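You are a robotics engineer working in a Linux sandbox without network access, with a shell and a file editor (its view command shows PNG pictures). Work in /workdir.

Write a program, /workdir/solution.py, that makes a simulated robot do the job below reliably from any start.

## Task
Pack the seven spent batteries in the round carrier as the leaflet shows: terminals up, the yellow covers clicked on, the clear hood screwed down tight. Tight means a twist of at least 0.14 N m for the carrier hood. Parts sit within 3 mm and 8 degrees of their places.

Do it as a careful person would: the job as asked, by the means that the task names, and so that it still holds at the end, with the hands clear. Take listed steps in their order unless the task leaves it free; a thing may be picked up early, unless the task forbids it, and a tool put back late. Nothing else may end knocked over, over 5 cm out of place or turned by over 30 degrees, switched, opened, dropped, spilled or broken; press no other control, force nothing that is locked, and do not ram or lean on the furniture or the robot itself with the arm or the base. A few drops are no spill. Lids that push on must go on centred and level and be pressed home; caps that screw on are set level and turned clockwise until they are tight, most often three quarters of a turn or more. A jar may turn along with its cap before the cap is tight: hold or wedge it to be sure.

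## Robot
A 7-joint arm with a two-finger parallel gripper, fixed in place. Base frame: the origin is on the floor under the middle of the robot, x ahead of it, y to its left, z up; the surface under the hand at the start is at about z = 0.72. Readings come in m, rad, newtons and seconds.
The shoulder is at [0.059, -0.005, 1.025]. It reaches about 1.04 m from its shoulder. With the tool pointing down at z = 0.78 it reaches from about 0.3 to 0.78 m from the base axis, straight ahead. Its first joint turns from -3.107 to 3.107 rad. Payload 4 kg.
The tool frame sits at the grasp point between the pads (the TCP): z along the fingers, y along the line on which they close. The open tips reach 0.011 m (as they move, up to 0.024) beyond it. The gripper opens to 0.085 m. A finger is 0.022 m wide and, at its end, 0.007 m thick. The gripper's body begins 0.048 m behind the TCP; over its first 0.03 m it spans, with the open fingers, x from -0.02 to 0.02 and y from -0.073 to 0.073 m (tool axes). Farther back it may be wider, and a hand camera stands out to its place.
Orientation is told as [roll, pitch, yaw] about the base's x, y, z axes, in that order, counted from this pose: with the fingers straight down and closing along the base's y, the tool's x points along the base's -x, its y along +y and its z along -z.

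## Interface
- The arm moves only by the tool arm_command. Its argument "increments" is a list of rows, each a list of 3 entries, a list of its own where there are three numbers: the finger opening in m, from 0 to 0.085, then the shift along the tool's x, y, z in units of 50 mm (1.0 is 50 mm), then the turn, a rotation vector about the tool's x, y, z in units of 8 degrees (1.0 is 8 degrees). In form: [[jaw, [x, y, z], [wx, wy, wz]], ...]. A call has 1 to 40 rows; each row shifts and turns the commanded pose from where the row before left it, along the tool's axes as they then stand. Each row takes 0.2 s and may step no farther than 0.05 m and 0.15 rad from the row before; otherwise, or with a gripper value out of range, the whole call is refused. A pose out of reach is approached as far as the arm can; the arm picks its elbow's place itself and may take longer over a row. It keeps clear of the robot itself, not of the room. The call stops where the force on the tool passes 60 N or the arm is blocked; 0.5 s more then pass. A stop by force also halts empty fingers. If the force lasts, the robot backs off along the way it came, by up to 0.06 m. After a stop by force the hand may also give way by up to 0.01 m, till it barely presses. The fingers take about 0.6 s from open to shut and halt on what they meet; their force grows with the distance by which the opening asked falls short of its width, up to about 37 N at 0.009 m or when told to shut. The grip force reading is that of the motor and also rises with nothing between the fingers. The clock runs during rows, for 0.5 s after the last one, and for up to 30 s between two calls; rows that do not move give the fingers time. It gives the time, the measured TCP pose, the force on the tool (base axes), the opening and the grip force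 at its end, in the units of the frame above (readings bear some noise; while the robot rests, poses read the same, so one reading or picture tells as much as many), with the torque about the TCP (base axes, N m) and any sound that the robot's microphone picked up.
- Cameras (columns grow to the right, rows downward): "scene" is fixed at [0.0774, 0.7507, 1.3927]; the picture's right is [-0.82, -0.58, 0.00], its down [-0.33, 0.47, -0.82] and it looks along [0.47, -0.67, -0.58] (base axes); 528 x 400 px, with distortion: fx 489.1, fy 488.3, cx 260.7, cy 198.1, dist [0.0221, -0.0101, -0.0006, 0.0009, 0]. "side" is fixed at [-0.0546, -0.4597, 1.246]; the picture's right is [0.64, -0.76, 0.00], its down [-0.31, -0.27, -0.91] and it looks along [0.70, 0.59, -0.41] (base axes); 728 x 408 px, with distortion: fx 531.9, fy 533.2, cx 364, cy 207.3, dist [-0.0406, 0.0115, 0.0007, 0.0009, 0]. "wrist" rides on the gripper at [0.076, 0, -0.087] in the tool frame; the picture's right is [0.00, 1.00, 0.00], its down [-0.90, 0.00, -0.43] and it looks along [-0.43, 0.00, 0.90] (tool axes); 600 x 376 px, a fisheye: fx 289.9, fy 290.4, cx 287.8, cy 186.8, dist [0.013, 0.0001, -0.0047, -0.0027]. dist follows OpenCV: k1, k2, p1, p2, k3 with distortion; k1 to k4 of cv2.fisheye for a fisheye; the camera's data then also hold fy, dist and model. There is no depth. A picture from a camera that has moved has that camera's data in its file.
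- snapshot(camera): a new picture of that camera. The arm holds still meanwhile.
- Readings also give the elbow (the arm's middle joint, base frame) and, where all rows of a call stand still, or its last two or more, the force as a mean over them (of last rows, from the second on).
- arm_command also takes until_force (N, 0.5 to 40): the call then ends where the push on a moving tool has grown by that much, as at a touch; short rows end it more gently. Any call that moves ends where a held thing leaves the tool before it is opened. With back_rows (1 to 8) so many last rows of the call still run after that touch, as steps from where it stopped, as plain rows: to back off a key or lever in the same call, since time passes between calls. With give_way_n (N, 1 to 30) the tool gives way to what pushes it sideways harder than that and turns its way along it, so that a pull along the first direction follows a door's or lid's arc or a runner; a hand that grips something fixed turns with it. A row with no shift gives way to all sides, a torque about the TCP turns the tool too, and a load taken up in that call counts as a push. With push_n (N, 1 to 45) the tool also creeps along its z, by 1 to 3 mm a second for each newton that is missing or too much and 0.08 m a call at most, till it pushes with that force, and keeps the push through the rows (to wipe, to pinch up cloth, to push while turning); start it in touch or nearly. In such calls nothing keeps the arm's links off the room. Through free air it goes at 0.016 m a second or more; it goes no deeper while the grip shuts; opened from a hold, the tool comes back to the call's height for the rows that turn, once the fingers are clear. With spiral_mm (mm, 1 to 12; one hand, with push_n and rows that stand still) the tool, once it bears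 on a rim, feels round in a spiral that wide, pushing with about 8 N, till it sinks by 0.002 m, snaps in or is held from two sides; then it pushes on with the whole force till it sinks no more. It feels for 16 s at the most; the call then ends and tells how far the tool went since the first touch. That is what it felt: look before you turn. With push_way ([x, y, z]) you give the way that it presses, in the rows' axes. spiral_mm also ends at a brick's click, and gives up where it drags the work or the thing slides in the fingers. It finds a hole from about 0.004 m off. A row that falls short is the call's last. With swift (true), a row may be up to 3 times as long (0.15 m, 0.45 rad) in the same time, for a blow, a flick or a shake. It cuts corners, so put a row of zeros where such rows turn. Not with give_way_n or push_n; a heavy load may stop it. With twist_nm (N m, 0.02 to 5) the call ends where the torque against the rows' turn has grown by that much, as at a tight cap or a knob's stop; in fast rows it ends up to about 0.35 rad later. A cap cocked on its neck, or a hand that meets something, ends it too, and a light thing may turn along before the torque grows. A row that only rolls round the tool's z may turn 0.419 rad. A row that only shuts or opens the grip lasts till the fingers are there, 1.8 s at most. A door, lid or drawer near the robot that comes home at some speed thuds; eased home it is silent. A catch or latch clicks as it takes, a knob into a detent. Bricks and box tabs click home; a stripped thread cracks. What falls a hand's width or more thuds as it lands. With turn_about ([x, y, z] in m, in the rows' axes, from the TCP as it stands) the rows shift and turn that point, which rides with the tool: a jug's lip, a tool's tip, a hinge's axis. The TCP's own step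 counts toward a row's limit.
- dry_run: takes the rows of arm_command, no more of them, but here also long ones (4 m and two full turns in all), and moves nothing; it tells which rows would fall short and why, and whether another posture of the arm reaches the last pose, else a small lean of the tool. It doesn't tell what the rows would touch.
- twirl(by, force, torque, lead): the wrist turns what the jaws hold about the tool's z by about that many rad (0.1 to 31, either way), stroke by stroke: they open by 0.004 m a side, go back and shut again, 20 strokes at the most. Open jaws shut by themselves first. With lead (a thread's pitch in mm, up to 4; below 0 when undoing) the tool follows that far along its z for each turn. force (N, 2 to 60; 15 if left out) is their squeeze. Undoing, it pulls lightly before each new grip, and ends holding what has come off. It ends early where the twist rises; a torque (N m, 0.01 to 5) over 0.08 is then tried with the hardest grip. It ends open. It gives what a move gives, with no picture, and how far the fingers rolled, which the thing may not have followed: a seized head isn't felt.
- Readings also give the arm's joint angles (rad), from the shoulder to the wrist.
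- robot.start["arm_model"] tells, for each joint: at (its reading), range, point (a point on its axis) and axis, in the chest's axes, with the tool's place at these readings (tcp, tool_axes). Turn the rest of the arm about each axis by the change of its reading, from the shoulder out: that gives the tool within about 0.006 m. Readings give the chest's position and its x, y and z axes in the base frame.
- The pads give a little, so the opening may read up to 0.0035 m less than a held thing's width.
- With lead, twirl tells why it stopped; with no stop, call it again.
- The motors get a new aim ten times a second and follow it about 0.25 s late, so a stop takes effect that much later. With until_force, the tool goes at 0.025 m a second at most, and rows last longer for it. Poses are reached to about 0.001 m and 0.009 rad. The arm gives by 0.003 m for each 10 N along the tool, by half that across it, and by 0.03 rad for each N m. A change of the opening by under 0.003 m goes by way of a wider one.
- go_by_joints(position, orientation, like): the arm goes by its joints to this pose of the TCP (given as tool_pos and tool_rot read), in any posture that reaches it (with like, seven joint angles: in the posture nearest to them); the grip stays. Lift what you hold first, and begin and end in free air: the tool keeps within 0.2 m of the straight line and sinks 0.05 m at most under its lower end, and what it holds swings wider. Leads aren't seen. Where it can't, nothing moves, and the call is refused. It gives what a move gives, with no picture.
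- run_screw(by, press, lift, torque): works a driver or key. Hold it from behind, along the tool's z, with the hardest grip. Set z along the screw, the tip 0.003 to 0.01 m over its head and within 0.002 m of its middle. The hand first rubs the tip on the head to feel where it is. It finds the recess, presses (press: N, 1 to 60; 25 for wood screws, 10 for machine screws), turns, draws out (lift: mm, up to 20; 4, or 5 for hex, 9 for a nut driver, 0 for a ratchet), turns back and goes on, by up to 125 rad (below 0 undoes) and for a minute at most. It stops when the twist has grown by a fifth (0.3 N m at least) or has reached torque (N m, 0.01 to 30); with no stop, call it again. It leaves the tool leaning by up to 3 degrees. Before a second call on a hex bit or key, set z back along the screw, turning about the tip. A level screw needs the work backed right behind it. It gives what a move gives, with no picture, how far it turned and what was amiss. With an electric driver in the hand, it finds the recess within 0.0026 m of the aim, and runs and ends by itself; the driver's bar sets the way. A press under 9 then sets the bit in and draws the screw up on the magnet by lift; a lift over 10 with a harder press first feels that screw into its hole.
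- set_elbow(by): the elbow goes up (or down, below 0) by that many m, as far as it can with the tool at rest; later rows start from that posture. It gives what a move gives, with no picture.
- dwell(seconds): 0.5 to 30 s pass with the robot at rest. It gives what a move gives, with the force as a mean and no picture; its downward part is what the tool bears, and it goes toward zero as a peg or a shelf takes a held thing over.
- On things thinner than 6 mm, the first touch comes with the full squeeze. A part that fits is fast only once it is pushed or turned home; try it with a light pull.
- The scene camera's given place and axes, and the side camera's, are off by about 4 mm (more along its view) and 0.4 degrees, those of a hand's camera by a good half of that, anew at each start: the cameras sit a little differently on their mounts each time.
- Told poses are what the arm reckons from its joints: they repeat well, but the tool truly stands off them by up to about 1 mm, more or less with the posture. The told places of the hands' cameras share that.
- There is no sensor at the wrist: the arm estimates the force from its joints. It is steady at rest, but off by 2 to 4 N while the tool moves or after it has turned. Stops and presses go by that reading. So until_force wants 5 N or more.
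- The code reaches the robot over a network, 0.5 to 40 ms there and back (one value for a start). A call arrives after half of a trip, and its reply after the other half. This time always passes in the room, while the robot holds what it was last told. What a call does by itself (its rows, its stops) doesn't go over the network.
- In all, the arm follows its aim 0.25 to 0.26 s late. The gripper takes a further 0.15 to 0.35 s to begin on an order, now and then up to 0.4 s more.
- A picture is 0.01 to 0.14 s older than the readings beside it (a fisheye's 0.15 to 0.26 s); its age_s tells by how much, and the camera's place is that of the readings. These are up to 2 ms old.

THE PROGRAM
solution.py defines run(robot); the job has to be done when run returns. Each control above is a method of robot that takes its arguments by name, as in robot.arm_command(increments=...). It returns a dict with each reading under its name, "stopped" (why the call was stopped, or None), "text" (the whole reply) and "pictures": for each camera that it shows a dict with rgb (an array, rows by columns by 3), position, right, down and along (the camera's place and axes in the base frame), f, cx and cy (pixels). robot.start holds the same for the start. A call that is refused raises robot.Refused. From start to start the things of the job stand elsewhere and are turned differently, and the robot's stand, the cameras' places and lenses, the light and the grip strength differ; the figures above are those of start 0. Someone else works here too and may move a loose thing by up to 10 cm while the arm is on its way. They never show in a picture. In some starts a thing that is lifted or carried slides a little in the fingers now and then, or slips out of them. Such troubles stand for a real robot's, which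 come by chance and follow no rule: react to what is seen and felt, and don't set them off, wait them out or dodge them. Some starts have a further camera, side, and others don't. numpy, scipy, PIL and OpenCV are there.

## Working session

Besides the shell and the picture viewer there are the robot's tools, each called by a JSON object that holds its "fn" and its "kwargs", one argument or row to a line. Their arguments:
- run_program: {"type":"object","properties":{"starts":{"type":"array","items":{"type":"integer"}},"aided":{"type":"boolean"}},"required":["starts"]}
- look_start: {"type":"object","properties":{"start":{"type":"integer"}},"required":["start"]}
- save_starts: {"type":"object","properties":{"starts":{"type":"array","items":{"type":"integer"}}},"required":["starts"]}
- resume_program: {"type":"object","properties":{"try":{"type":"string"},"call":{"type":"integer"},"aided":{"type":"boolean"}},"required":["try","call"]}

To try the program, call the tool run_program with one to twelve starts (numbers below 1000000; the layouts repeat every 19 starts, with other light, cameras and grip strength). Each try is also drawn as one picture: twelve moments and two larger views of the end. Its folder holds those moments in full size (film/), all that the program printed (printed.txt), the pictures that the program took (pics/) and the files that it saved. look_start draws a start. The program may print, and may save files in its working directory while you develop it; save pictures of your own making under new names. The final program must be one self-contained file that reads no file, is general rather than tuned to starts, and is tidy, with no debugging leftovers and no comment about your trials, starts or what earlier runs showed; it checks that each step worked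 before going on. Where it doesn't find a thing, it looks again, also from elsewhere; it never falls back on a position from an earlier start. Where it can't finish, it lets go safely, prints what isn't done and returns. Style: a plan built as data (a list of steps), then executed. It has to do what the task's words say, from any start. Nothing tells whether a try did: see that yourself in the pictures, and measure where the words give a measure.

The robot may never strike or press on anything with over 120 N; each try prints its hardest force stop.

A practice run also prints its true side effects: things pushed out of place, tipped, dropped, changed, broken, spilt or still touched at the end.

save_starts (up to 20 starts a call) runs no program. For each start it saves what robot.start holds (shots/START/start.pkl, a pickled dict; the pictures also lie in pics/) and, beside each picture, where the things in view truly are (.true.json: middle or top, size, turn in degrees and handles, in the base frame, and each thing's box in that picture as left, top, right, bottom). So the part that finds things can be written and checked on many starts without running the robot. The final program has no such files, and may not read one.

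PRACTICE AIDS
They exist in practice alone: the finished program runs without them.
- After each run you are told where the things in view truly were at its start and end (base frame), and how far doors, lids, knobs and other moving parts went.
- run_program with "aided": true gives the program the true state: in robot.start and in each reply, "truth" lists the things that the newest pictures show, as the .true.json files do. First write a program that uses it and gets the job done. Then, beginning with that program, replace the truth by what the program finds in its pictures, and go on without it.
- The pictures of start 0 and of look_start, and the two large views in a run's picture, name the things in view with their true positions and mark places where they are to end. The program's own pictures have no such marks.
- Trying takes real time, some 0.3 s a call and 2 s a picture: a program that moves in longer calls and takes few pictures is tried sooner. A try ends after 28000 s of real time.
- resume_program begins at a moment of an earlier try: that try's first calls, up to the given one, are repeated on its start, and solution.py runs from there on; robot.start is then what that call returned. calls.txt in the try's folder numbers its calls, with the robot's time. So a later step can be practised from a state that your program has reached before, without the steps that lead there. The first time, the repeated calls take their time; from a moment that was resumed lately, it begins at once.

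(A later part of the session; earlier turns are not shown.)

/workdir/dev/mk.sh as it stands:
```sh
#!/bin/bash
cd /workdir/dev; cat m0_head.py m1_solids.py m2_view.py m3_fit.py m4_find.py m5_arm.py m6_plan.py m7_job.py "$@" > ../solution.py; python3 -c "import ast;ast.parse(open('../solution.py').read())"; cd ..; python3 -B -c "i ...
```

{"fn": "run_program", "kwargs": {
  "starts": [0,1,21,34],
  "aided": true
}}

```text
start 0: the program ran to its end; ended at 1345 s after 643 calls; force stops 0; side effects: none; picture: runs/012_start0/film.png
truly, at the start (base frame, m): large battery middle [0.536, -0.015, 0.76], turned 144.0 degrees; block battery middle [0.557, -0.193, 0.744], turned 67.0 degrees; medium battery middle [0.601, -0.161, 0.745], turned 98.0 degrees; block battery middle [0.511, 0.117, 0.744], turned -174.0 degrees; large battery middle [0.62, 0.035, 0.76], turned -174.0 degrees; block battery middle [0.736, -0.108, 0.753], turned 89.0 degrees; medium battery middle [0.65, -0.088, 0.754], turned 54.0 degrees; terminal cover middle [0.757, -0.178, 0.728], turned -64.0 degrees; terminal cover middle [0.525, -0.078, 0.735], turned 27.0 degrees; terminal cover middle [0.527, -0.137, 0.732], turned 167.0 degrees; carrier hood middle [0.595, 0.421, 0.779], turned -165.0 degrees
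truly, at the end (base frame, m): large battery middle [0.693, 0.18, 0.77], turned -127.0 degrees; block battery middle [0.584, 0.205, 0.763], turned 154.0 degrees; medium battery middle [0.671, 0.136, 0.764], turned 121.0 degrees; block battery middle [0.623, 0.125, 0.763], turned 77.0 degrees; large battery middle [0.584, 0.155, 0.77], turned 158.0 degrees; block battery middle [0.671, 0.225, 0.763], turned 51.0 degrees; medium battery middle [0.623, 0.236, 0.764], turned 113.0 degrees; terminal cover middle [0.671, 0.225, 0.784], turned 51.0 degrees; terminal cover middle [0.623, 0.125, 0.784], turned 77.0 degrees; terminal cover middle [0.584, 0.205, 0.784], turned 154.0 degrees; carrier hood middle [0.614, -0.06, 0.779], turned 142.0 degrees; battery carrier middle [0.636, 0.18, 0.779], turned -90.0 degrees; battery board middle [0.635, 0.18, 0.724], turned -90.0 degrees; leaflet middle [0.85, 0.18, 0.853], turned -90.0 degrees; plain carton top front flap middle [1.0, -0.014, 0.944], turned to 2.0 degrees (shut 90.0, open 0.0); plain carton middle [0.999, -0.013, 0.816], turned -106.0 degrees
truly, parts that move: red carton top front flap turns from 90 (shut) to 0 (open) degrees: -52.8 at the start, -52.8 to -52.8 on the way, -52.8 at the end; green-marked carton top front flap turns from 90 (shut) to 0 (open) degrees: -1 at the start, -1 to -1 on the way, -1 at the end; plain carton top front flap turns from 90 (shut) to 0 (open) degrees: 2 at the start, 2 to 2 on the way, 2 at the end; small carton top front flap turns from 90 (shut) to 0 (open) degrees: 48.2 at the start, 48.2 to 48.2 on the way, 48.2 at the end; small carton tape length turns from 0 (shut) to 165 (open) degrees: -90 at the start, -90 to -90 on the way, -90 at the end; red carton tape length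 turns from 0 (shut) to 165 (open) degrees: -0 at the start, -0 to -0 on the way, -0 at the end; small carton top left flap turns from 90 (shut) to 0 (open) degrees: -12 at the start, -12 to -12 on the way, -12 at the end; small carton top right flap turns from 90 (shut) to 0 (open) degrees: -20 at the start, -20 to -20 on the way, -20 at the end
Could not put a large battery into socket 1 this time: the large is no longer where it was seen.
Could not put a large battery into socket 5 this time: the arm refused a move: it found no way there; nothing moved.
Could not put a large battery into socket 5 this time: the large is no longer where it was seen.
Could not put a large battery into socket 5 this time: no loose large is to be seen.
Could not put a large battery into socket 5 this time: the large is no longer where it was seen.
Could not set the hood on this time: the hood slipped out of the fingers.
Could not set the hood on this time: the carrier is not to be seen.
Could not set the hood on this time: the carrier is not to be seen.
Could not set the hood on this time: the carrier is not to be seen.
Could not set the hood on this time: the carrier is not to be seen.
Could not set the hood on this time: the carrier is not to be seen.
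Could not set the hood on this time: the carrier is not to be seen.
Could not set the hood on this time: the carrier is not to be seen.
Not done: set the hood on; screw the hood tight; take the hand away.

start 1: the program ran to its end; ended at 1096 s after 474 calls; force stops 0; side effects: none; picture: runs/012_start1/film.png
truly, at the start (base frame, m): large battery middle [0.535, -0.1, 0.76], turned 36.0 degrees; block battery middle [0.517, -0.246, 0.744], turned -15.0 degrees; medium battery middle [0.672, -0.208, 0.754], turned 61.0 degrees; block battery middle [0.585, -0.126, 0.753], turned -91.0 degrees; large battery middle [0.779, -0.197, 0.751], turned 134.0 degrees; block battery middle [0.522, 0.227, 0.753], turned 2.0 degrees; medium battery middle [0.624, -0.043, 0.754], turned 74.0 degrees; terminal cover middle [0.739, -0.253, 0.728], turned -168.0 degrees; terminal cover middle [0.472, -0.163, 0.735], turned -50.0 degrees; terminal cover middle [0.604, -0.302, 0.728], turned 136.0 degrees; carrier hood middle [0.57, 0.384, 0.779], turned -76.0 degrees; battery carrier middle [0.585, 0.08, 0.779], turned -90.0 degrees; battery board middle [0.585, 0.08, 0.724], turned -90.0 degrees; leaflet middle [0.8, 0.08, 0.853], turned -90.0 degrees; plain carton top front flap middle [0.95, -0.114, 0.944], turned to 2.0 degrees (shut 90.0, open 0.0); plain carton middle [0.949, -0.114, 0.816], turned -106.0 degrees
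truly, at the end (base frame, m): large battery middle [0.644, 0.08, 0.77], turned -25.0 degrees; block battery middle [0.525, 0.222, 0.753], turned 120.0 degrees; medium battery middle [0.622, 0.035, 0.764], turned 86.0 degrees; block battery middle [0.622, 0.125, 0.763], turned -129.0 degrees; large battery middle [0.535, 0.056, 0.77], turned -94.0 degrees; block battery middle [0.535, 0.105, 0.763], turned -26.0 degrees; medium battery middle [0.574, 0.136, 0.764], turned 27.0 degrees; terminal cover middle [0.739, -0.253, 0.728], turned -168.0 degrees; terminal cover middle [0.471, -0.163, 0.734], turned -50.0 degrees; terminal cover middle [0.604, -0.302, 0.728], turned 136.0 degrees; carrier hood middle [0.57, 0.384, 0.779], turned -76.0 degrees; battery carrier middle [0.586, 0.08, 0.779], turned -90.0 degrees; battery board middle [0.585, 0.08, 0.724], turned -90.0 degrees; leaflet middle [0.8, 0.08, 0.853], turned -90.0 degrees; red carton top front flap middle [0.844, 0.4, 0.919], turned to -52.8 degrees (shut 90.0, open 0.0); green-marked carton top front flap middle [0.933, 0.21, 0.956], turned to -1.0 degrees (shut 90.0, open 0.0)
truly, parts that move: plain carton top front flap turns from 90 (shut) to 0 (open) degrees: 2 at the start, 2 to 2 on the way, 2 at the end; red carton top front flap turns from 90 (shut) to 0 (open) degrees: -52.8 at the start, -52.8 to -52.8 on the way, -52.8 at the end; green-marked carton top front flap turns from 90 (shut) to 0 (open) degrees: -1 at the start, -1 to -1 on the way, -1 at the end; small carton top front flap turns from 90 (shut) to 0 (open) degrees: 48.2 at the start, 48.2 to 48.2 on the way, 48.2 at the end; small carton tape length turns from 0 (shut) to 165 (open) degrees: -90 at the start, -90 to -90 on the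 way, -90 at the end; red carton tape length turns from 0 (shut) to 165 (open) degrees: -0 at the start, -0 to -0 on the way, -0 at the end; red carton top left flap turns from 90 (shut) to 0 (open) degrees: 27.3 at the start, 27.3 to 27.3 on the way, 27.3 at the end; small carton top left flap turns from 90 (shut) to 0 (open) degrees: -12 at the start, -12 to -12 on the way, -12 at the end
Could not put a large battery into socket 1 this time: the large is no longer where it was seen.
Could not put a large battery into socket 1 this time: the large slipped out of the fingers.
Could not put a large battery into socket 5 this time: the large is no longer where it was seen.
Could not put a block battery into socket 4 this time: the block does not sit in its place.
Could not put a block battery into socket 4 this time: the block does not go into its seat.
Could not put a block battery into socket 4 this time: the hand did not get to its goal (out of reach).
Could not put a block battery into socket 4 this time: the hand did not get to its goal (out of reach).
Could not put a block battery into socket 4 this time: the block does not go into its seat.
Could not put a block battery into socket 4 this time: the hand did not get to its goal (out of reach).
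Could not put a block battery into socket 4 this time: the block does not go into its seat.
Could not put a block battery into socket 4 this time: the hand did not get to its goal (out of reach).
Not done: put a block battery into socket 4; put a block battery into socket 6; click a cover onto the battery in socket 2; click a cover onto the battery in socket 4; click a cover onto the battery in socket 6; set the hood on; screw the hood tight; take the hand away.

start 21: the program ran to its end; ended at 463 s after 236 calls; force stops 0; side effects: none; picture: runs/012_start21/film.png
truly, at the start (base frame, m): large battery middle [0.691, -0.119, 0.76], turned -26.0 degrees; block battery middle [0.782, -0.262, 0.733], turned -7.0 degrees; medium battery middle [0.768, -0.316, 0.745], turned -62.0 degrees; block battery middle [0.561, 0.015, 0.744], turned -37.0 degrees; large battery middle [0.763, -0.054, 0.76], turned 7.0 degrees; block battery middle [0.564, -0.259, 0.744], turned 103.0 degrees; medium battery middle [0.565, 0.189, 0.745], turned 123.0 degrees; terminal cover middle [0.658, -0.323, 0.728], turned -24.0 degrees; terminal cover middle [0.564, -0.161, 0.733], turned -62.0 degrees; terminal cover middle [0.614, -0.249, 0.728], turned -144.0 degrees; carrier hood middle [0.685, 0.288, 0.779], turned -90.0 degrees
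truly, at the end (base frame, m): large battery middle [0.743, 0.079, 0.77], turned 81.0 degrees; block battery middle [0.629, -0.08, 0.742], turned -180.0 degrees; medium battery middle [0.721, 0.035, 0.764], turned -83.0 degrees; block battery middle [0.635, 0.104, 0.763], turned -26.0 degrees; large battery middle [0.635, 0.055, 0.77], turned 63.0 degrees; block battery middle [0.721, 0.124, 0.763], turned 51.0 degrees; medium battery middle [0.673, 0.135, 0.764], turned 168.0 degrees; terminal cover middle [0.658, -0.323, 0.728], turned -24.0 degrees; terminal cover middle [0.564, -0.161, 0.733], turned -62.0 degrees; terminal cover middle [0.614, -0.249, 0.728], turned -144.0 degrees; carrier hood middle [0.685, 0.288, 0.779], turned -90.0 degrees; battery carrier middle [0.685, 0.08, 0.779], turned -90.0 degrees; battery board middle [0.685, 0.08, 0.724], turned -90.0 degrees; leaflet middle [0.908, 0.071, 0.853], turned -90.0 degrees
truly, parts that move: red carton top front flap turns from 90 (shut) to 0 (open) degrees: -52.8 at the start, -52.8 to -52.8 on the way, -52.8 at the end; green-marked carton top front flap turns from 90 (shut) to 0 (open) degrees: -1 at the start, -1 to -1 on the way, -1 at the end; foil-lined carton top front flap turns from 90 (shut) to 0 (open) degrees: -35.1 at the start, -35.1 to -35.1 on the way, -35.1 at the end; plain carton top front flap turns from 90 (shut) to 0 (open) degrees: 2 at the start, 2 to 2 on the way, 2 at the end; small carton top front flap turns from 90 (shut) to 0 (open) degrees: 48.2 at the start, 48.2 to 48.2 on the way, 48.2 at the end; small carton tape length turns from 0 (shut) to 165 (open) degrees: -90 at the start, -90 to -90 on the way, -90 at the end; plain carton tape length turns from 0 (shut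) to 165 (open) degrees: -90 at the start, -90 to -90 on the way, -90 at the end; green-marked carton tape length turns from 0 (shut) to 165 (open) degrees: -90 at the start, -90 to -90 on the way, -90 at the end
Could not put a block battery into socket 4 this time: the block does not sit in its place.
Could not put a block battery into socket 4 this time: the arm refused a move: it found no way there; nothing moved.
Could not put the part down: the arm refused a move: it found no way there; nothing moved.
Could not put a block battery into socket 4 this time: the arm refused a move: it found no way there; nothing moved.
Could not put the part down: the arm refused a move: it found no way there; nothing moved.
Could not put a block battery into socket 4 this time: the arm refused a move: it found no way there; nothing moved.
Could not put the part down: the arm refused a move: it found no way there; nothing moved.
Could not put a block battery into socket 4 this time: the arm refused a move: it found no way there; nothing moved.
Could not put the part down: the arm refused a move: it found no way there; nothing moved.
Could not put a block battery into socket 4 this time: the arm refused a move: it found no way there; nothing moved.
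Could not put the part down: the arm refused a move: it found no way there; nothing moved.
Could not put a block battery into socket 4 this time: the arm refused a move: it found no way there; nothing moved.
Could not put the part down: the arm refused a move: it found no way there; nothing moved.
Could not put a block battery into socket 4 this time: the arm refused a move: it found no way there; nothing moved.
Could not put the part down: the arm refused a move: it found no way there; nothing moved.
Not done: put a block battery into socket 4; put a block battery into socket 6; click a cover onto the battery in socket 2; click a cover onto the battery in socket 4; click a cover onto the battery in socket 6; set the hood on; screw the hood tight; take the hand away.

start 34: the program ran to its end; ended at 1010 s after 387 calls; force stops 0; side effects: none; picture: runs/012_start34/film.png
truly, at the start (base frame, m): large battery middle [0.743, -0.213, 0.76], turned -75.0 degrees; block battery middle [0.563, -0.291, 0.744], turned 24.0 degrees; medium battery middle [0.564, -0.187, 0.745], turned -177.0 degrees; block battery middle [0.866, -0.218, 0.744], turned -104.0 degrees; large battery middle [0.68, -0.182, 0.76], turned -21.0 degrees; block battery middle [0.709, -0.367, 0.744], turned -119.0 degrees; medium battery middle [0.616, -0.297, 0.745], turned -43.0 degrees; terminal cover middle [0.671, -0.093, 0.737], turned -91.0 degrees; terminal cover middle [0.715, -0.114, 0.737], turned -163.0 degrees; terminal cover middle [0.605, -0.094, 0.737], turned -123.0 degrees; carrier hood middle [0.633, 0.309, 0.777], turned 154.0 degrees; battery carrier middle [0.685, 0.03, 0.779], turned -90.0 degrees; battery board middle [0.685, 0.03, 0.724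], turned -90.0 degrees
truly, at the end (base frame, m): large battery middle [0.634, 0.005, 0.77], turned -154.0 degrees; block battery middle [0.722, 0.075, 0.763], turned 51.0 degrees; medium battery middle [0.673, 0.086, 0.764], turned -118.0 degrees; block battery middle [0.673, -0.025, 0.763], turned -103.0 degrees; large battery middle [0.743, 0.03, 0.77], turned 43.0 degrees; block battery middle [0.634, 0.055, 0.763], turned -26.0 degrees; medium battery middle [0.721, -0.014, 0.764], turned 11.0 degrees; terminal cover middle [0.671, -0.093, 0.737], turned -91.0 degrees; terminal cover middle [0.715, -0.114, 0.737], turned -163.0 degrees; terminal cover middle [0.605, -0.094, 0.737], turned -123.0 degrees; carrier hood middle [0.633, 0.309, 0.777], turned 154.0 degrees; battery carrier middle [0.685, 0.03, 0.779], turned -90.0 degrees; battery board middle [0.685, 0.03, 0.724], turned -90.0 degrees; leaflet middle [0.9, 0.03, 0.853], turned -90.0 degrees; green-marked carton top front flap middle [1.033, 0.16, 0.956], turned to -1.0 degrees (shut 90.0, open 0.0); green-marked carton middle [1.033, 0.16, 0.821], turned -94.0 degrees
truly, parts that move: red carton top front flap turns from 90 (shut) to 0 (open) degrees: -52.8 at the start, -52.8 to -52.8 on the way, -52.8 at the end; green-marked carton top front flap turns from 90 (shut) to 0 (open) degrees: -1 at the start, -1 to -1 on the way, -1 at the end; plain carton top front flap turns from 90 (shut) to 0 (open) degrees: 2 at the start, 2 to 2 on the way, 2 at the end; small carton top front flap turns from 90 (shut) to 0 (open) degrees: 48.2 at the start, 48.2 to 48.2 on the way, 48.2 at the end; small carton tape length turns from 0 (shut) to 165 (open) degrees: -90 at the start, -90 to -90 on the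 way, -90 at the end; plain carton tape length turns from 0 (shut) to 165 (open) degrees: -90 at the start, -90 to -90 on the way, -90 at the end; green-marked carton tape length turns from 0 (shut) to 165 (open) degrees: -90 at the start, -90 to -90 on the way, -90 at the end; small carton far side panel turns from 0 (shut) to 88 (open) degrees: 0 at the start, 0 to 0 on the way, 0 at the end
Could not put a block battery into socket 6 this time: the block slipped out of the fingers.
Could not put a block battery into socket 6 this time: the block slipped out of the fingers.
Could not put a block battery into socket 6 this time: the block does not sit in its place.
Could not put a block battery into socket 6 this time: no loose block is to be seen.
Could not put a block battery into socket 6 this time: no loose block is to be seen.
Could not put a block battery into socket 6 this time: no loose block is to be seen.
Could not put a block battery into socket 6 this time: no loose block is to be seen.
Could not put a block battery into socket 6 this time: no loose block is to be seen.
Not done: put a block battery into socket 6; click a cover onto the battery in socket 2; click a cover onto the battery in socket 4; click a cover onto the battery in socket 6; set the hood on; screw the hood tight; take the hand away.
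```

```bash
cd /workdir
cut -c1-170 runs/012_start0/log.txt | head -190
```

```text
[32#20] find_carrier True [0.635 0.179 0.727] 0 0.71
[32#20] calib 0.26 err(0.3 -0.8 -0.5) tilt 0/0 dyaw -0 (-0.9 0.4 0.4)
[32#20] find 9 views; missing {}
[32#20]     hood [0.596 0.42  0.82 ] q=0.74 tilt 0
[32#20]     medium [ 0.601 -0.163  0.745] q=0.67 tilt 0
[32#20]     cover [ 0.527 -0.138  0.732] q=0.78 tilt 22
[32#20]     cover [ 0.757 -0.179  0.728] q=0.67 tilt 0
[32#20]     medium [ 0.651 -0.089  0.754] q=0.51 tilt 0
[32#20]     cover [ 0.525 -0.078  0.735] q=0.54 tilt 23
[32#20]     large [ 0.536 -0.016  0.759] q=0.61 tilt 0
[32#20]     block [ 0.557 -0.194  0.744] q=0.64 tilt 0
[32#20]     block [ 0.736 -0.109  0.753] q=0.63 tilt 0
[32#20]     block [0.511 0.117 0.744] q=0.62 tilt 0
[32#20]     large [0.62  0.034 0.759] q=0.46 tilt 0
[32#20] PACK large 0
[64#22]  sharpen pic10 large False [0.62  0.034 0.759] moved (0.0 0.0 0.0) q=0.29 tilt 0 err(-0.0 -1.1 -0.7) tilt 0/0
[64#22] TROUBLE the large is no longer where it was seen
[67#23] PACK large 0
[67#23] SEARCH {'large': 1} [[0.62, 0.034, 0.759]]
[84#31]   carrier pic12 True moved (-0.1 0.5 -0.3) q=0.64 shown=0.83 err(0.2 -0.3 -0.8) tilt 0/0 dyaw -0
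[84#31]  gone pic13 [('medium', array([ 0.651, -0.089,  0.754]))]
[84#31] find 3 views; missing {'large': 1}
[84#31]     medium [ 0.65  -0.089  0.754] q=0.46 tilt 1
[111#42]   carrier pic17 True moved (-0.0 -0.7 -0.0) q=0.66 shown=0.98 err(0.2 -1.1 -0.8) tilt 0/0 dyaw -0
[111#42] find 8 views; missing {'large': 1}
[155#56] find 14 views; missing {'large': 1}
[184#66]   carrier pic25 True moved (0.1 -0.1 0.1) q=0.67 shown=1.00 err(0.3 -1.2 -0.8) tilt 0/0 dyaw -0
[184#66]   carrier pic26 True moved (-0.2 0.9 0.1) q=0.77 shown=1.00 err(0.0 -0.3 -0.6) tilt 0/0 dyaw 0
[184#66]   carrier pic27 True moved (-0.1 0.1 0.1) q=0.69 shown=1.00 err(-0.1 -0.2 -0.6) tilt 0/0 dyaw -0
[184#66]   carrier pic28 True moved (-0.9 -1.2 -0.1) q=0.76 shown=1.00 err(-1.0 -1.4 -0.7) tilt 0/0 dyaw -0
[184#66] find 18 views; missing {'large': 1}
[196#68]  sharpen pic29 large True [ 0.536 -0.016  0.759] moved (-0.2 -0.3 0.0) q=0.56 tilt 0 err(0.1 -1.0 -0.7) tilt 0/0
[204#72]  picked d0 cost 0.0 w=0.0333 tooltilt 0
[210#75]   hold pic30 (-1.2 0.2 1.3) pitch -0.6 q=0.72 err(-0.2 -0.7 -1.0) tilt 1/1
[210#75]   carrier pic30 True moved (0.9 0.8 -0.0) q=0.60 shown=0.57 err(-0.1 -0.6 -0.7) tilt 0/0 dyaw -0
[217#79]      arm_  z=0.7933 F=[-0.8, -1.4, -0.1] Tz=0.03 w=0.0333 ff=36.1 stopped in row 11: the force on the tool changed
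[217#79]   lowered short=-0.5 lateral (0.4 0.1)
[218#80]      arm_ {'push_n': 15} z=0.7931 F=[-6.6, -3.0, 13.9] Tz=0.07 w=0.0333 ff=36.3 
[222#83]   carrier pic31 True moved (-0.1 0.4 -0.0) q=0.60 shown=0.53 err(-0.2 -0.1 -0.7) tilt 0/0 dyaw -0
[222#83]   seated pic31 True q=0.65 err(-0.2 -0.5 -1.0) tilt 0/0
[222#83] PACK large 4
[222#83] SEARCH {'large': 1} []
[250#96]   carrier pic35 True moved (0.4 -0.5 0.0) q=0.66 shown=0.86 err(0.2 -0.7 -0.7) tilt 0/0 dyaw 0
[250#96] find 5 views; missing {}
[250#96]     large [0.661 0.06  0.746] q=0.56 tilt 93
[262#99]  sharpen pic37 large True [0.662 0.061 0.745] moved (0.2 0.4 -1.2) q=0.67 tilt 90 err(-0.3 -0.2 -0.9) tilt 90/90
[262#99]   carrier pic37 True moved (-0.8 0.4 -0.7) q=0.59 shown=0.83 err(-0.6 -0.3 -1.5) tilt 0/0 dyaw -0
[270#103]  picked d1 cost 5.2 w=0.0329 tooltilt 15
[270#103]  put_down
[272#104] TROUBLE the arm refused a move: it found no way there; nothing moved
[272#104]  put_down
[283#108]   hold pic38 (-1.0 0.1 1.7) pitch 0.7 q=0.62 err(1.0 -0.4 -0.8) tilt 1/1
[289#112]      arm_  z=0.7729 F=[0.1, -1.1, -0.9] Tz=0.05 w=0.0329 ff=37.1 stopped in row 6: the force on the tool changed 
[289#112]   lowered short=-0.8 lateral (0.7 0.5)
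[294#115] PACK large 4
[305#119]  sharpen pic39 large False [0.676 0.02  0.759] moved (0.0 0.0 0.0) q=0.28 tilt 0 err(1.6 -0.2 -0.6) tilt 0/0
[305#119] TROUBLE the large is no longer where it was seen
[308#120] PACK large 4
[308#120] SEARCH {'large': 1} [[0.676, 0.02, 0.759]]
[325#128]   carrier pic41 True moved (0.4 0.0 -0.1) q=0.61 shown=0.86 err(-0.2 -0.3 -1.6) tilt 0/0 dyaw -0
[325#128] find 3 views; missing {'large': 1}
[351#139]   carrier pic46 True moved (0.5 -0.3 0.4) q=0.67 shown=0.86 err(0.3 -0.6 -1.1) tilt 0/0 dyaw -0
[351#139] find 8 views; missing {'large': 1}
[395#153] find 14 views; missing {'large': 1}
[425#163]   carrier pic54 True moved (-0.3 -0.8 0.2) q=0.67 shown=0.89 err(0.0 -1.4 -0.9) tilt 0/0 dyaw 0
[425#163]   carrier pic55 True moved (-0.1 1.0 0.2) q=0.76 shown=0.89 err(-0.1 -0.4 -0.7) tilt 0/0 dyaw 0
[425#163]   carrier pic56 True moved (0.3 0.2 -0.1) q=0.69 shown=0.84 err(0.2 -0.2 -0.8) tilt 0/0 dyaw -0
[425#163]   carrier pic57 True moved (0.1 -0.3 -0.1) q=0.76 shown=0.88 err(0.3 -0.6 -0.8) tilt 0/0 dyaw -0
[425#163] find 18 views; missing {'large': 1}
[425#163] TROUBLE no loose large is to be seen
[438#164] PACK large 4
[438#164] SEARCH {'large': 1} []
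[461#175]   carrier pic61 True moved (0.1 -0.1 0.0) q=0.67 shown=0.87 err(0.3 -0.6 -0.8) tilt 0/0 dyaw -0
[461#175] find 5 views; missing {}
[461#175]     large [0.674 0.019 0.759] q=0.58 tilt 0
[466#177]  sharpen pic63 large False [0.674 0.019 0.759] moved (0.0 0.0 0.0) q=0.25 tilt 0 err(-0.2 -0.9 -0.7) tilt 0/0
[466#177] TROUBLE the large is no longer where it was seen
[470#178] PACK large 4
[470#178] SEARCH {'large': 1} [[0.674, 0.019, 0.759]]
[486#186]   carrier pic65 True moved (-0.4 0.2 -0.3) q=0.61 shown=0.86 err(-0.1 -0.4 -1.1) tilt 0/0 dyaw -0
[486#186] find 3 views; missing {'large': 1}
[512#197]   carrier pic70 True moved (0.6 -0.3 0.1) q=0.66 shown=0.86 err(0.5 -0.7 -1.0) tilt 0/0 dyaw -0
[512#197] find 8 views; missing {'large': 1}
[558#211] find 14 views; missing {'large': 1}
[588#221]   carrier pic78 True moved (-0.2 -0.8 -0.0) q=0.66 shown=0.89 err(0.4 -1.5 -1.0) tilt 0/0 dyaw -0
[588#221]   carrier pic79 True moved (-0.4 1.0 0.2) q=0.76 shown=0.89 err(-0.1 -0.5 -0.8) tilt 0/0 dyaw 0
[588#221]   carrier pic80 True moved (-0.0 0.3 0.1) q=0.68 shown=0.84 err(-0.1 -0.2 -0.7) tilt 0/0 dyaw -0
[588#221]   carrier pic81 True moved (0.4 -0.2 -0.1) q=0.76 shown=0.89 err(0.3 -0.3 -0.8) tilt 0/0 dyaw -0
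[588#221] find 18 views; missing {}
[588#221]     large [0.674 0.019 0.759] q=0.41 tilt 0
[597#223]  sharpen pic82 large True [0.673 0.018 0.759] moved (-0.5 -0.8 0.0) q=0.38 tilt 0 err(-0.8 -2.0 -0.7) tilt 0/0
[605#227]  picked d0 cost 0.0 w=0.0329 tooltilt 0
[606#229]   hold pic83 (-0.6 -0.1 0.1) pitch -0.4 q=0.69 err(-0.4 -0.6 -0.3) tilt 0/0
[606#229]   carrier pic83 True moved (0.1 -0.4 -0.3) q=0.62 shown=0.54 err(0.4 -0.7 -1.1) tilt 0/0 dyaw 0
[614#233]      arm_  z=0.7926 F=[-1.3, 0.5, -0.6] Tz=0.0 w=0.0329 ff=37.0 stopped in row 11: the force on the tool changed
[614#233]   lowered short=0.4 lateral (-0.5 -0.1)
[616#234]      arm_ {'push_n': 15} z=0.7924 F=[-6.0, -0.9, 13.0] Tz=-0.07 w=0.0329 ff=37.1 
[619#237]   carrier pic84 True moved (0.1 0.4 -0.2) q=0.66 shown=0.58 err(0.5 -0.3 -1.2) tilt 0/0 dyaw 0
[619#237]   seated pic84 True q=0.54 err(0.1 -0.0 -1.5) tilt 0/0
[619#237] PACK medium 2
[622#239]  sharpen pic85 medium True [ 0.65  -0.088  0.754] moved (0.2 0.6 -0.3) q=0.38 tilt 0 err(-0.0 -0.4 -0.5) tilt 0/0
[629#243]  picked d0 cost 0.0 w=0.0252 tooltilt 0
[633#245]   hold pic86 (-0.4 -0.1 0.7) pitch -0.6 q=0.70 err(0.3 0.2 -1.1) tilt 1/0
[633#245]   carrier pic86 True moved (-0.4 -0.2 0.4) q=0.75 shown=0.57 err(0.1 -0.5 -0.8) tilt 0/0 dyaw -0
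[640#249]      arm_  z=0.7895 F=[0.6, 0.7, 0.5] Tz=-0.04 w=0.0252 ff=36.6 stopped in row 11: the force on the tool changed
[640#249]   lowered short=-0.5 lateral (-0.6 0.7)
[642#250]      arm_ {'push_n': 15} z=0.7894 F=[-2.9, -0.8, 15.3] Tz=0.02 w=0.0252 ff=36.6 
[645#253]   carrier pic87 True moved (0.2 0.1 0.1) q=0.74 shown=0.47 err(0.2 -0.4 -0.7) tilt 0/0 dyaw -0
[645#253]   seated pic87 True q=0.52 err(-0.3 0.2 -0.7) tilt 0/0
[645#253] PACK medium 6
[649#255]  sharpen pic88 medium True [ 0.601 -0.162  0.745] moved (-0.1 0.9 0.0) q=0.66 tilt 0 err(-0.1 -0.8 -0.5) tilt 0/0
[656#259]  picked d0 cost 0.0 w=0.0255 tooltilt 0
[659#261]   hold pic89 (-0.0 -0.0 0.4) pitch -0.8 q=0.71 err(0.3 -0.0 -0.6) tilt 1/0
[659#261]   carrier pic89 True moved (-0.3 -0.0 -0.2) q=0.60 shown=0.43 err(-0.0 -0.4 -0.9) tilt 0/0 dyaw 0
[666#265]      arm_  z=0.7897 F=[-0.5, 0.4, 0.8] Tz=-0.07 w=0.0255 ff=37.1 stopped in row 11: the force on the tool changed
[666#265]   lowered short=0.2 lateral (0.1 0.4)
[668#266]      arm_ {'push_n': 15} z=0.7894 F=[-4.5, -0.3, 14.4] Tz=0.01 w=0.0255 ff=36.8 
[671#269]   carrier pic90 True moved (-0.1 0.6 -0.7) q=0.66 shown=0.39 err(-0.1 0.2 -1.6) tilt 0/0 dyaw -0
[671#269]   seated pic90 True q=0.55 err(-0.7 0.6 -1.6) tilt 0/0
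[671#269] PACK block 1
[674#271]  sharpen pic91 block True [ 0.736 -0.108  0.753] moved (-0.0 0.3 0.0) q=0.78 tilt 0 err(-0.1 -0.3 -0.2) tilt 0/0 dyaw 1
[681#275]  picked d0 cost 0.0 w=0.0175 tooltilt 0
[687#279]   hold pic92 (-3.4 -0.4 4.0) pitch -0.5 q=0.81 err(1.9 1.7 -4.2) tilt 0/0 dyaw 0
[687#279]   carrier pic92 True moved (0.2 -1.0 0.6) q=0.75 shown=0.44 err(0.1 -0.8 -0.9) tilt 0/0 dyaw -0
[693#283]      arm_  z=0.8053 F=[-0.2, 0.3, 1.2] Tz=-0.03 w=0.0175 ff=36.7 stopped in row 5: the force on the tool changed 
[693#283]   lowered short=14.5 lateral (-0.7 -0.3)
[702#284]      arm_ {'push_n': 12, 'spiral_mm': 4} z=0.7874 F=[0.1, -1.4, 1.2] Tz=-0.13 w=0.0175 ff=37.2 the tool went since the first touch: [0.0022, 0.0035, -0.0177] st
[703#285]      arm_ {'push_n': 15} z=0.7872 F=[-5.2, -3.2, 15.3] Tz=-0.13 w=0.0175 ff=36.6 
[706#288]   carrier pic93 True moved (0.2 0.4 0.4) q=0.71 shown=0.36 err(0.2 -0.4 -0.6) tilt 0/0 dyaw -0
[706#288]   seated pic93 True q=0.61 err(-0.1 -0.9 -0.3) tilt 0/0 dyaw -1
[706#288] PACK block 3
[710#290]  sharpen pic94 block True [ 0.557 -0.194  0.744] moved (0.4 0.7 0.0) q=0.71 tilt 0 err(0.3 -0.7 -0.2) tilt 0/0 dyaw 2
[717#294]  picked d0 cost 0.0 w=0.0175 tooltilt 0
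[721#296]   hold pic95 (-1.9 0.1 1.1) pitch -0.7 q=0.82 err(-0.8 -0.2 -2.0) tilt 1/1 dyaw 0
[721#296]   carrier pic95 True moved (0.3 -0.4 -0.0) q=0.72 shown=0.40 err(0.5 -0.9 -0.6) tilt 0/0 dyaw -0
[727#300]      arm_  z=0.8044 F=[-0.6, 0.5, 1.5] Tz=0.04 w=0.0175 ff=37.0 stopped in row 5: the force on the tool changed 
[727#300]   lowered short=16.2 lateral (-0.1 -0.4)
[733#301]      arm_ {'push_n': 12, 'spiral_mm': 4} z=0.7869 F=[-0.8, 0.6, 2.6] Tz=0.0 w=0.0175 ff=36.4 the tool went since the first touch: [-0.0025, 0.0002, -0.0172] sto
[735#302]      arm_ {'push_n': 15} z=0.7867 F=[-4.7, -2.0, 15.1] Tz=-0.17 w=0.0175 ff=37.0 
[739#305]   carrier pic96 True moved (-0.1 0.5 -0.2) q=0.70 shown=0.34 err(0.3 -0.4 -0.8) tilt 0/0 dyaw -0
[739#305]   seated pic96 True q=0.54 err(0.1 -0.5 -0.6) tilt 0/0 dyaw 0
[739#305] PACK block 5
[741#307]  sharpen pic97 block True [0.511 0.117 0.744] moved (-0.3 0.1 0.0) q=0.51 tilt 0 err(-0.0 -0.0 -0.2) tilt 0/0 dyaw -0
[748#311]  picked d0 cost 0.1 w=0.0175 tooltilt 0
[754#314]   hold pic98 (-0.4 0.1 2.1) pitch -1.0 q=0.60 err(-0.1 0.0 -1.8) tilt 1/0 dyaw 0
[754#314]   carrier pic98 True moved (-0.0 0.2 -0.1) q=0.59 shown=0.31 err(0.3 -0.2 -0.9) tilt 0/0 dyaw 0
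[762#318]      arm_  z=0.7881 F=[-0.9, -0.2, 0.4] Tz=0.09 w=0.0175 ff=36.8 stopped in row 11: the force on the tool changed
[762#318]   lowered short=-0.8 lateral (-0.0 0.1)
[763#319]      arm_ {'push_n': 15} z=0.7878 F=[-5.8, -0.7, 14.8] Tz=-0.05 w=0.0175 ff=36.8 
[766#322]   carrier pic99 True moved (0.3 0.3 0.5) q=0.67 shown=0.24 err(0.7 0.1 -0.4) tilt 0/0 dyaw 0
[766#322]   seated pic99 True q=0.43 err(0.1 0.5 -0.1) tilt 0/0 dyaw -1
[766#322] PACK cover 1
[773#326]  sharpen pic100 cover True [ 0.758 -0.179  0.728] moved (0.3 -0.0 0.0) q=0.90 tilt 0 err(0.7 -0.7 -0.2) tilt 0/0 dyaw 0
[780#330]  picked d0 cost 0.2 w=0.0224 tooltilt 0
[787#334]   hold pic101 (-0.0 -0.1 -0.9) pitch -0.3 q=0.87 err(-0.5 0.0 -0.3) tilt 0/1 dyaw -0
[787#334]   carrier pic101 True moved (-0.6 -0.6 0.1) q=0.59 shown=0.24 err(0.0 -0.5 -0.3) tilt 0/0 dyaw -0
[792#338]      arm_  z=0.8013 F=[0.0, 0.4, 0.6] Tz=0.1 w=0.0224 ff=36.5 heard: snap stopped in row 9: the force on the tool changed 
[792#338]   lowered short=-0.5 lateral (-0.4 0.3)
[794#339]      arm_ {'push_n': 15} z=0.8012 F=[-3.5, -1.2, 15.1] Tz=0.14 w=0.0224 ff=36.7 
[797#342]   carrier pic102 True moved (0.2 -0.1 -0.1) q=0.60 shown=0.22 err(0.3 -0.6 -0.4) tilt 0/0 dyaw -0
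[797#342]   seated pic102 True q=0.87 err(-0.2 -1.1 -0.7) tilt 0/0 dyaw 0
[797#342] PACK cover 3
[801#344]  sharpen pic103 cover True [ 0.527 -0.137  0.732] moved (-0.1 0.2 -0.0) q=0.89 tilt 22 err(-0.4 -0.4 -0.3) tilt 22/25 dyaw 1
[808#348]  picked d0 cost 1.1 w=0.0227 tooltilt 22
[815#352]   hold pic104 (0.1 -0.5 -0.2) pitch 4.7 q=0.78 err(0.2 0.5 -0.5) tilt 5/4 dyaw 0
[815#352]   carrier pic104 True moved (0.1 0.2 -0.3) q=0.65 shown=0.23 err(0.3 -0.4 -0.7) tilt 0/0 dyaw -0
[820#356]      arm_  z=0.8083 F=[0.0, 0.5, 2.9] Tz=0.18 w=0.0227 ff=36.6 heard: snap stopped in row 8: the force on the tool changed 
[820#356]   lowered short=0.3 lateral (0.3 -1.1)
[822#357]      arm_ {'push_n': 15} z=0.8079 F=[-1.9, -0.4, 15.5] Tz=0.13 w=0.0224 ff=36.6 
[825#360]   carrier pic105 True moved (-0.2 0.1 -0.3) q=0.62 shown=0.21 err(0.1 -0.3 -1.1) tilt 0/0 dyaw -0
[825#360]   seated pic105 True q=0.91 err(-0.1 -0.1 -1.3) tilt 0/0 dyaw -0
[825#360] PACK cover 5
[828#362]  sharpen pic106 cover True [ 0.525 -0.078  0.735] moved (-0.2 0.5 -0.1) q=0.86 tilt 23 err(0.8 0.1 -0.5) tilt 23/25 dyaw -1
[834#366]  picked d0 cost 1.1 w=0.0224 tooltilt 23
[837#368]   hold pic107 (-1.1 0.2 -0.1) pitch 0.4 q=0.70 err(0.2 -1.3 -1.8) tilt 0/1 dyaw 0
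[837#368]   carrier pic107 True moved (0.3 -0.4 0.3) q=0.67 shown=0.21 err(0.4 -0.7 -0.8) tilt 0/0 dyaw -0
[843#372]      arm_  z=0.8041 F=[1.3, -0.7, 1.0] Tz=0.17 w=0.0224 ff=36.9 heard: snap stopped in row 9: the force on the tool changed 
[843#372]   lowered short=-1.0 lateral (0.1 -0.3)
[844#373]      arm_ {'push_n': 15} z=0.8041 F=[-3.1, -2.0, 14.8] Tz=0.05 w=0.0224 ff=36.7 
[848#376]   carrier pic108 True moved (-0.0 0.3 0.2) q=0.64 shown=0.19 err(-0.6 -0.4 -0.6) tilt 0/0 dyaw 0
[848#376]   seated pic108 True q=0.86 err(-0.3 -0.9 -0.8) tilt 0/0 dyaw 0
[848#376] PACK hood None
[850#378]  sharpen pic109 hood True [0.595 0.42  0.82 ] moved (-1.0 0.4 0.0) q=0.89 tilt 0 err(0.0 -0.6 -0.5) tilt 0/0 dyaw -0
[858#382]  picked d0 cost 0.1 w=0.0333 tooltilt 0
[861#384]   hold pic110 (0.0 0.4 0.1) pitch 0.9 q=0.80 err(-0.1 -0.7 -1.2) tilt 1/1 dyaw -0
[861#384]   carrier pic110 False moved (0.0 0.0 0.0) q=0.13 shown=0.27 err(-0.6 -0.4 -0.6) tilt 0/0 dyaw 0
[884#394] find_carrier False [0.635 0.18  0.728] 0 0.1
[894#397]      arm_  z=0.9761 F=[0.9, 0.7, -1.3] Tz=0.05 w=0.0 ff=30.0 stopped in row 9: the held thing left the tool; 
[894#397] TROUBLE the hood slipped out of the fingers
[897#398] PACK hood None
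```

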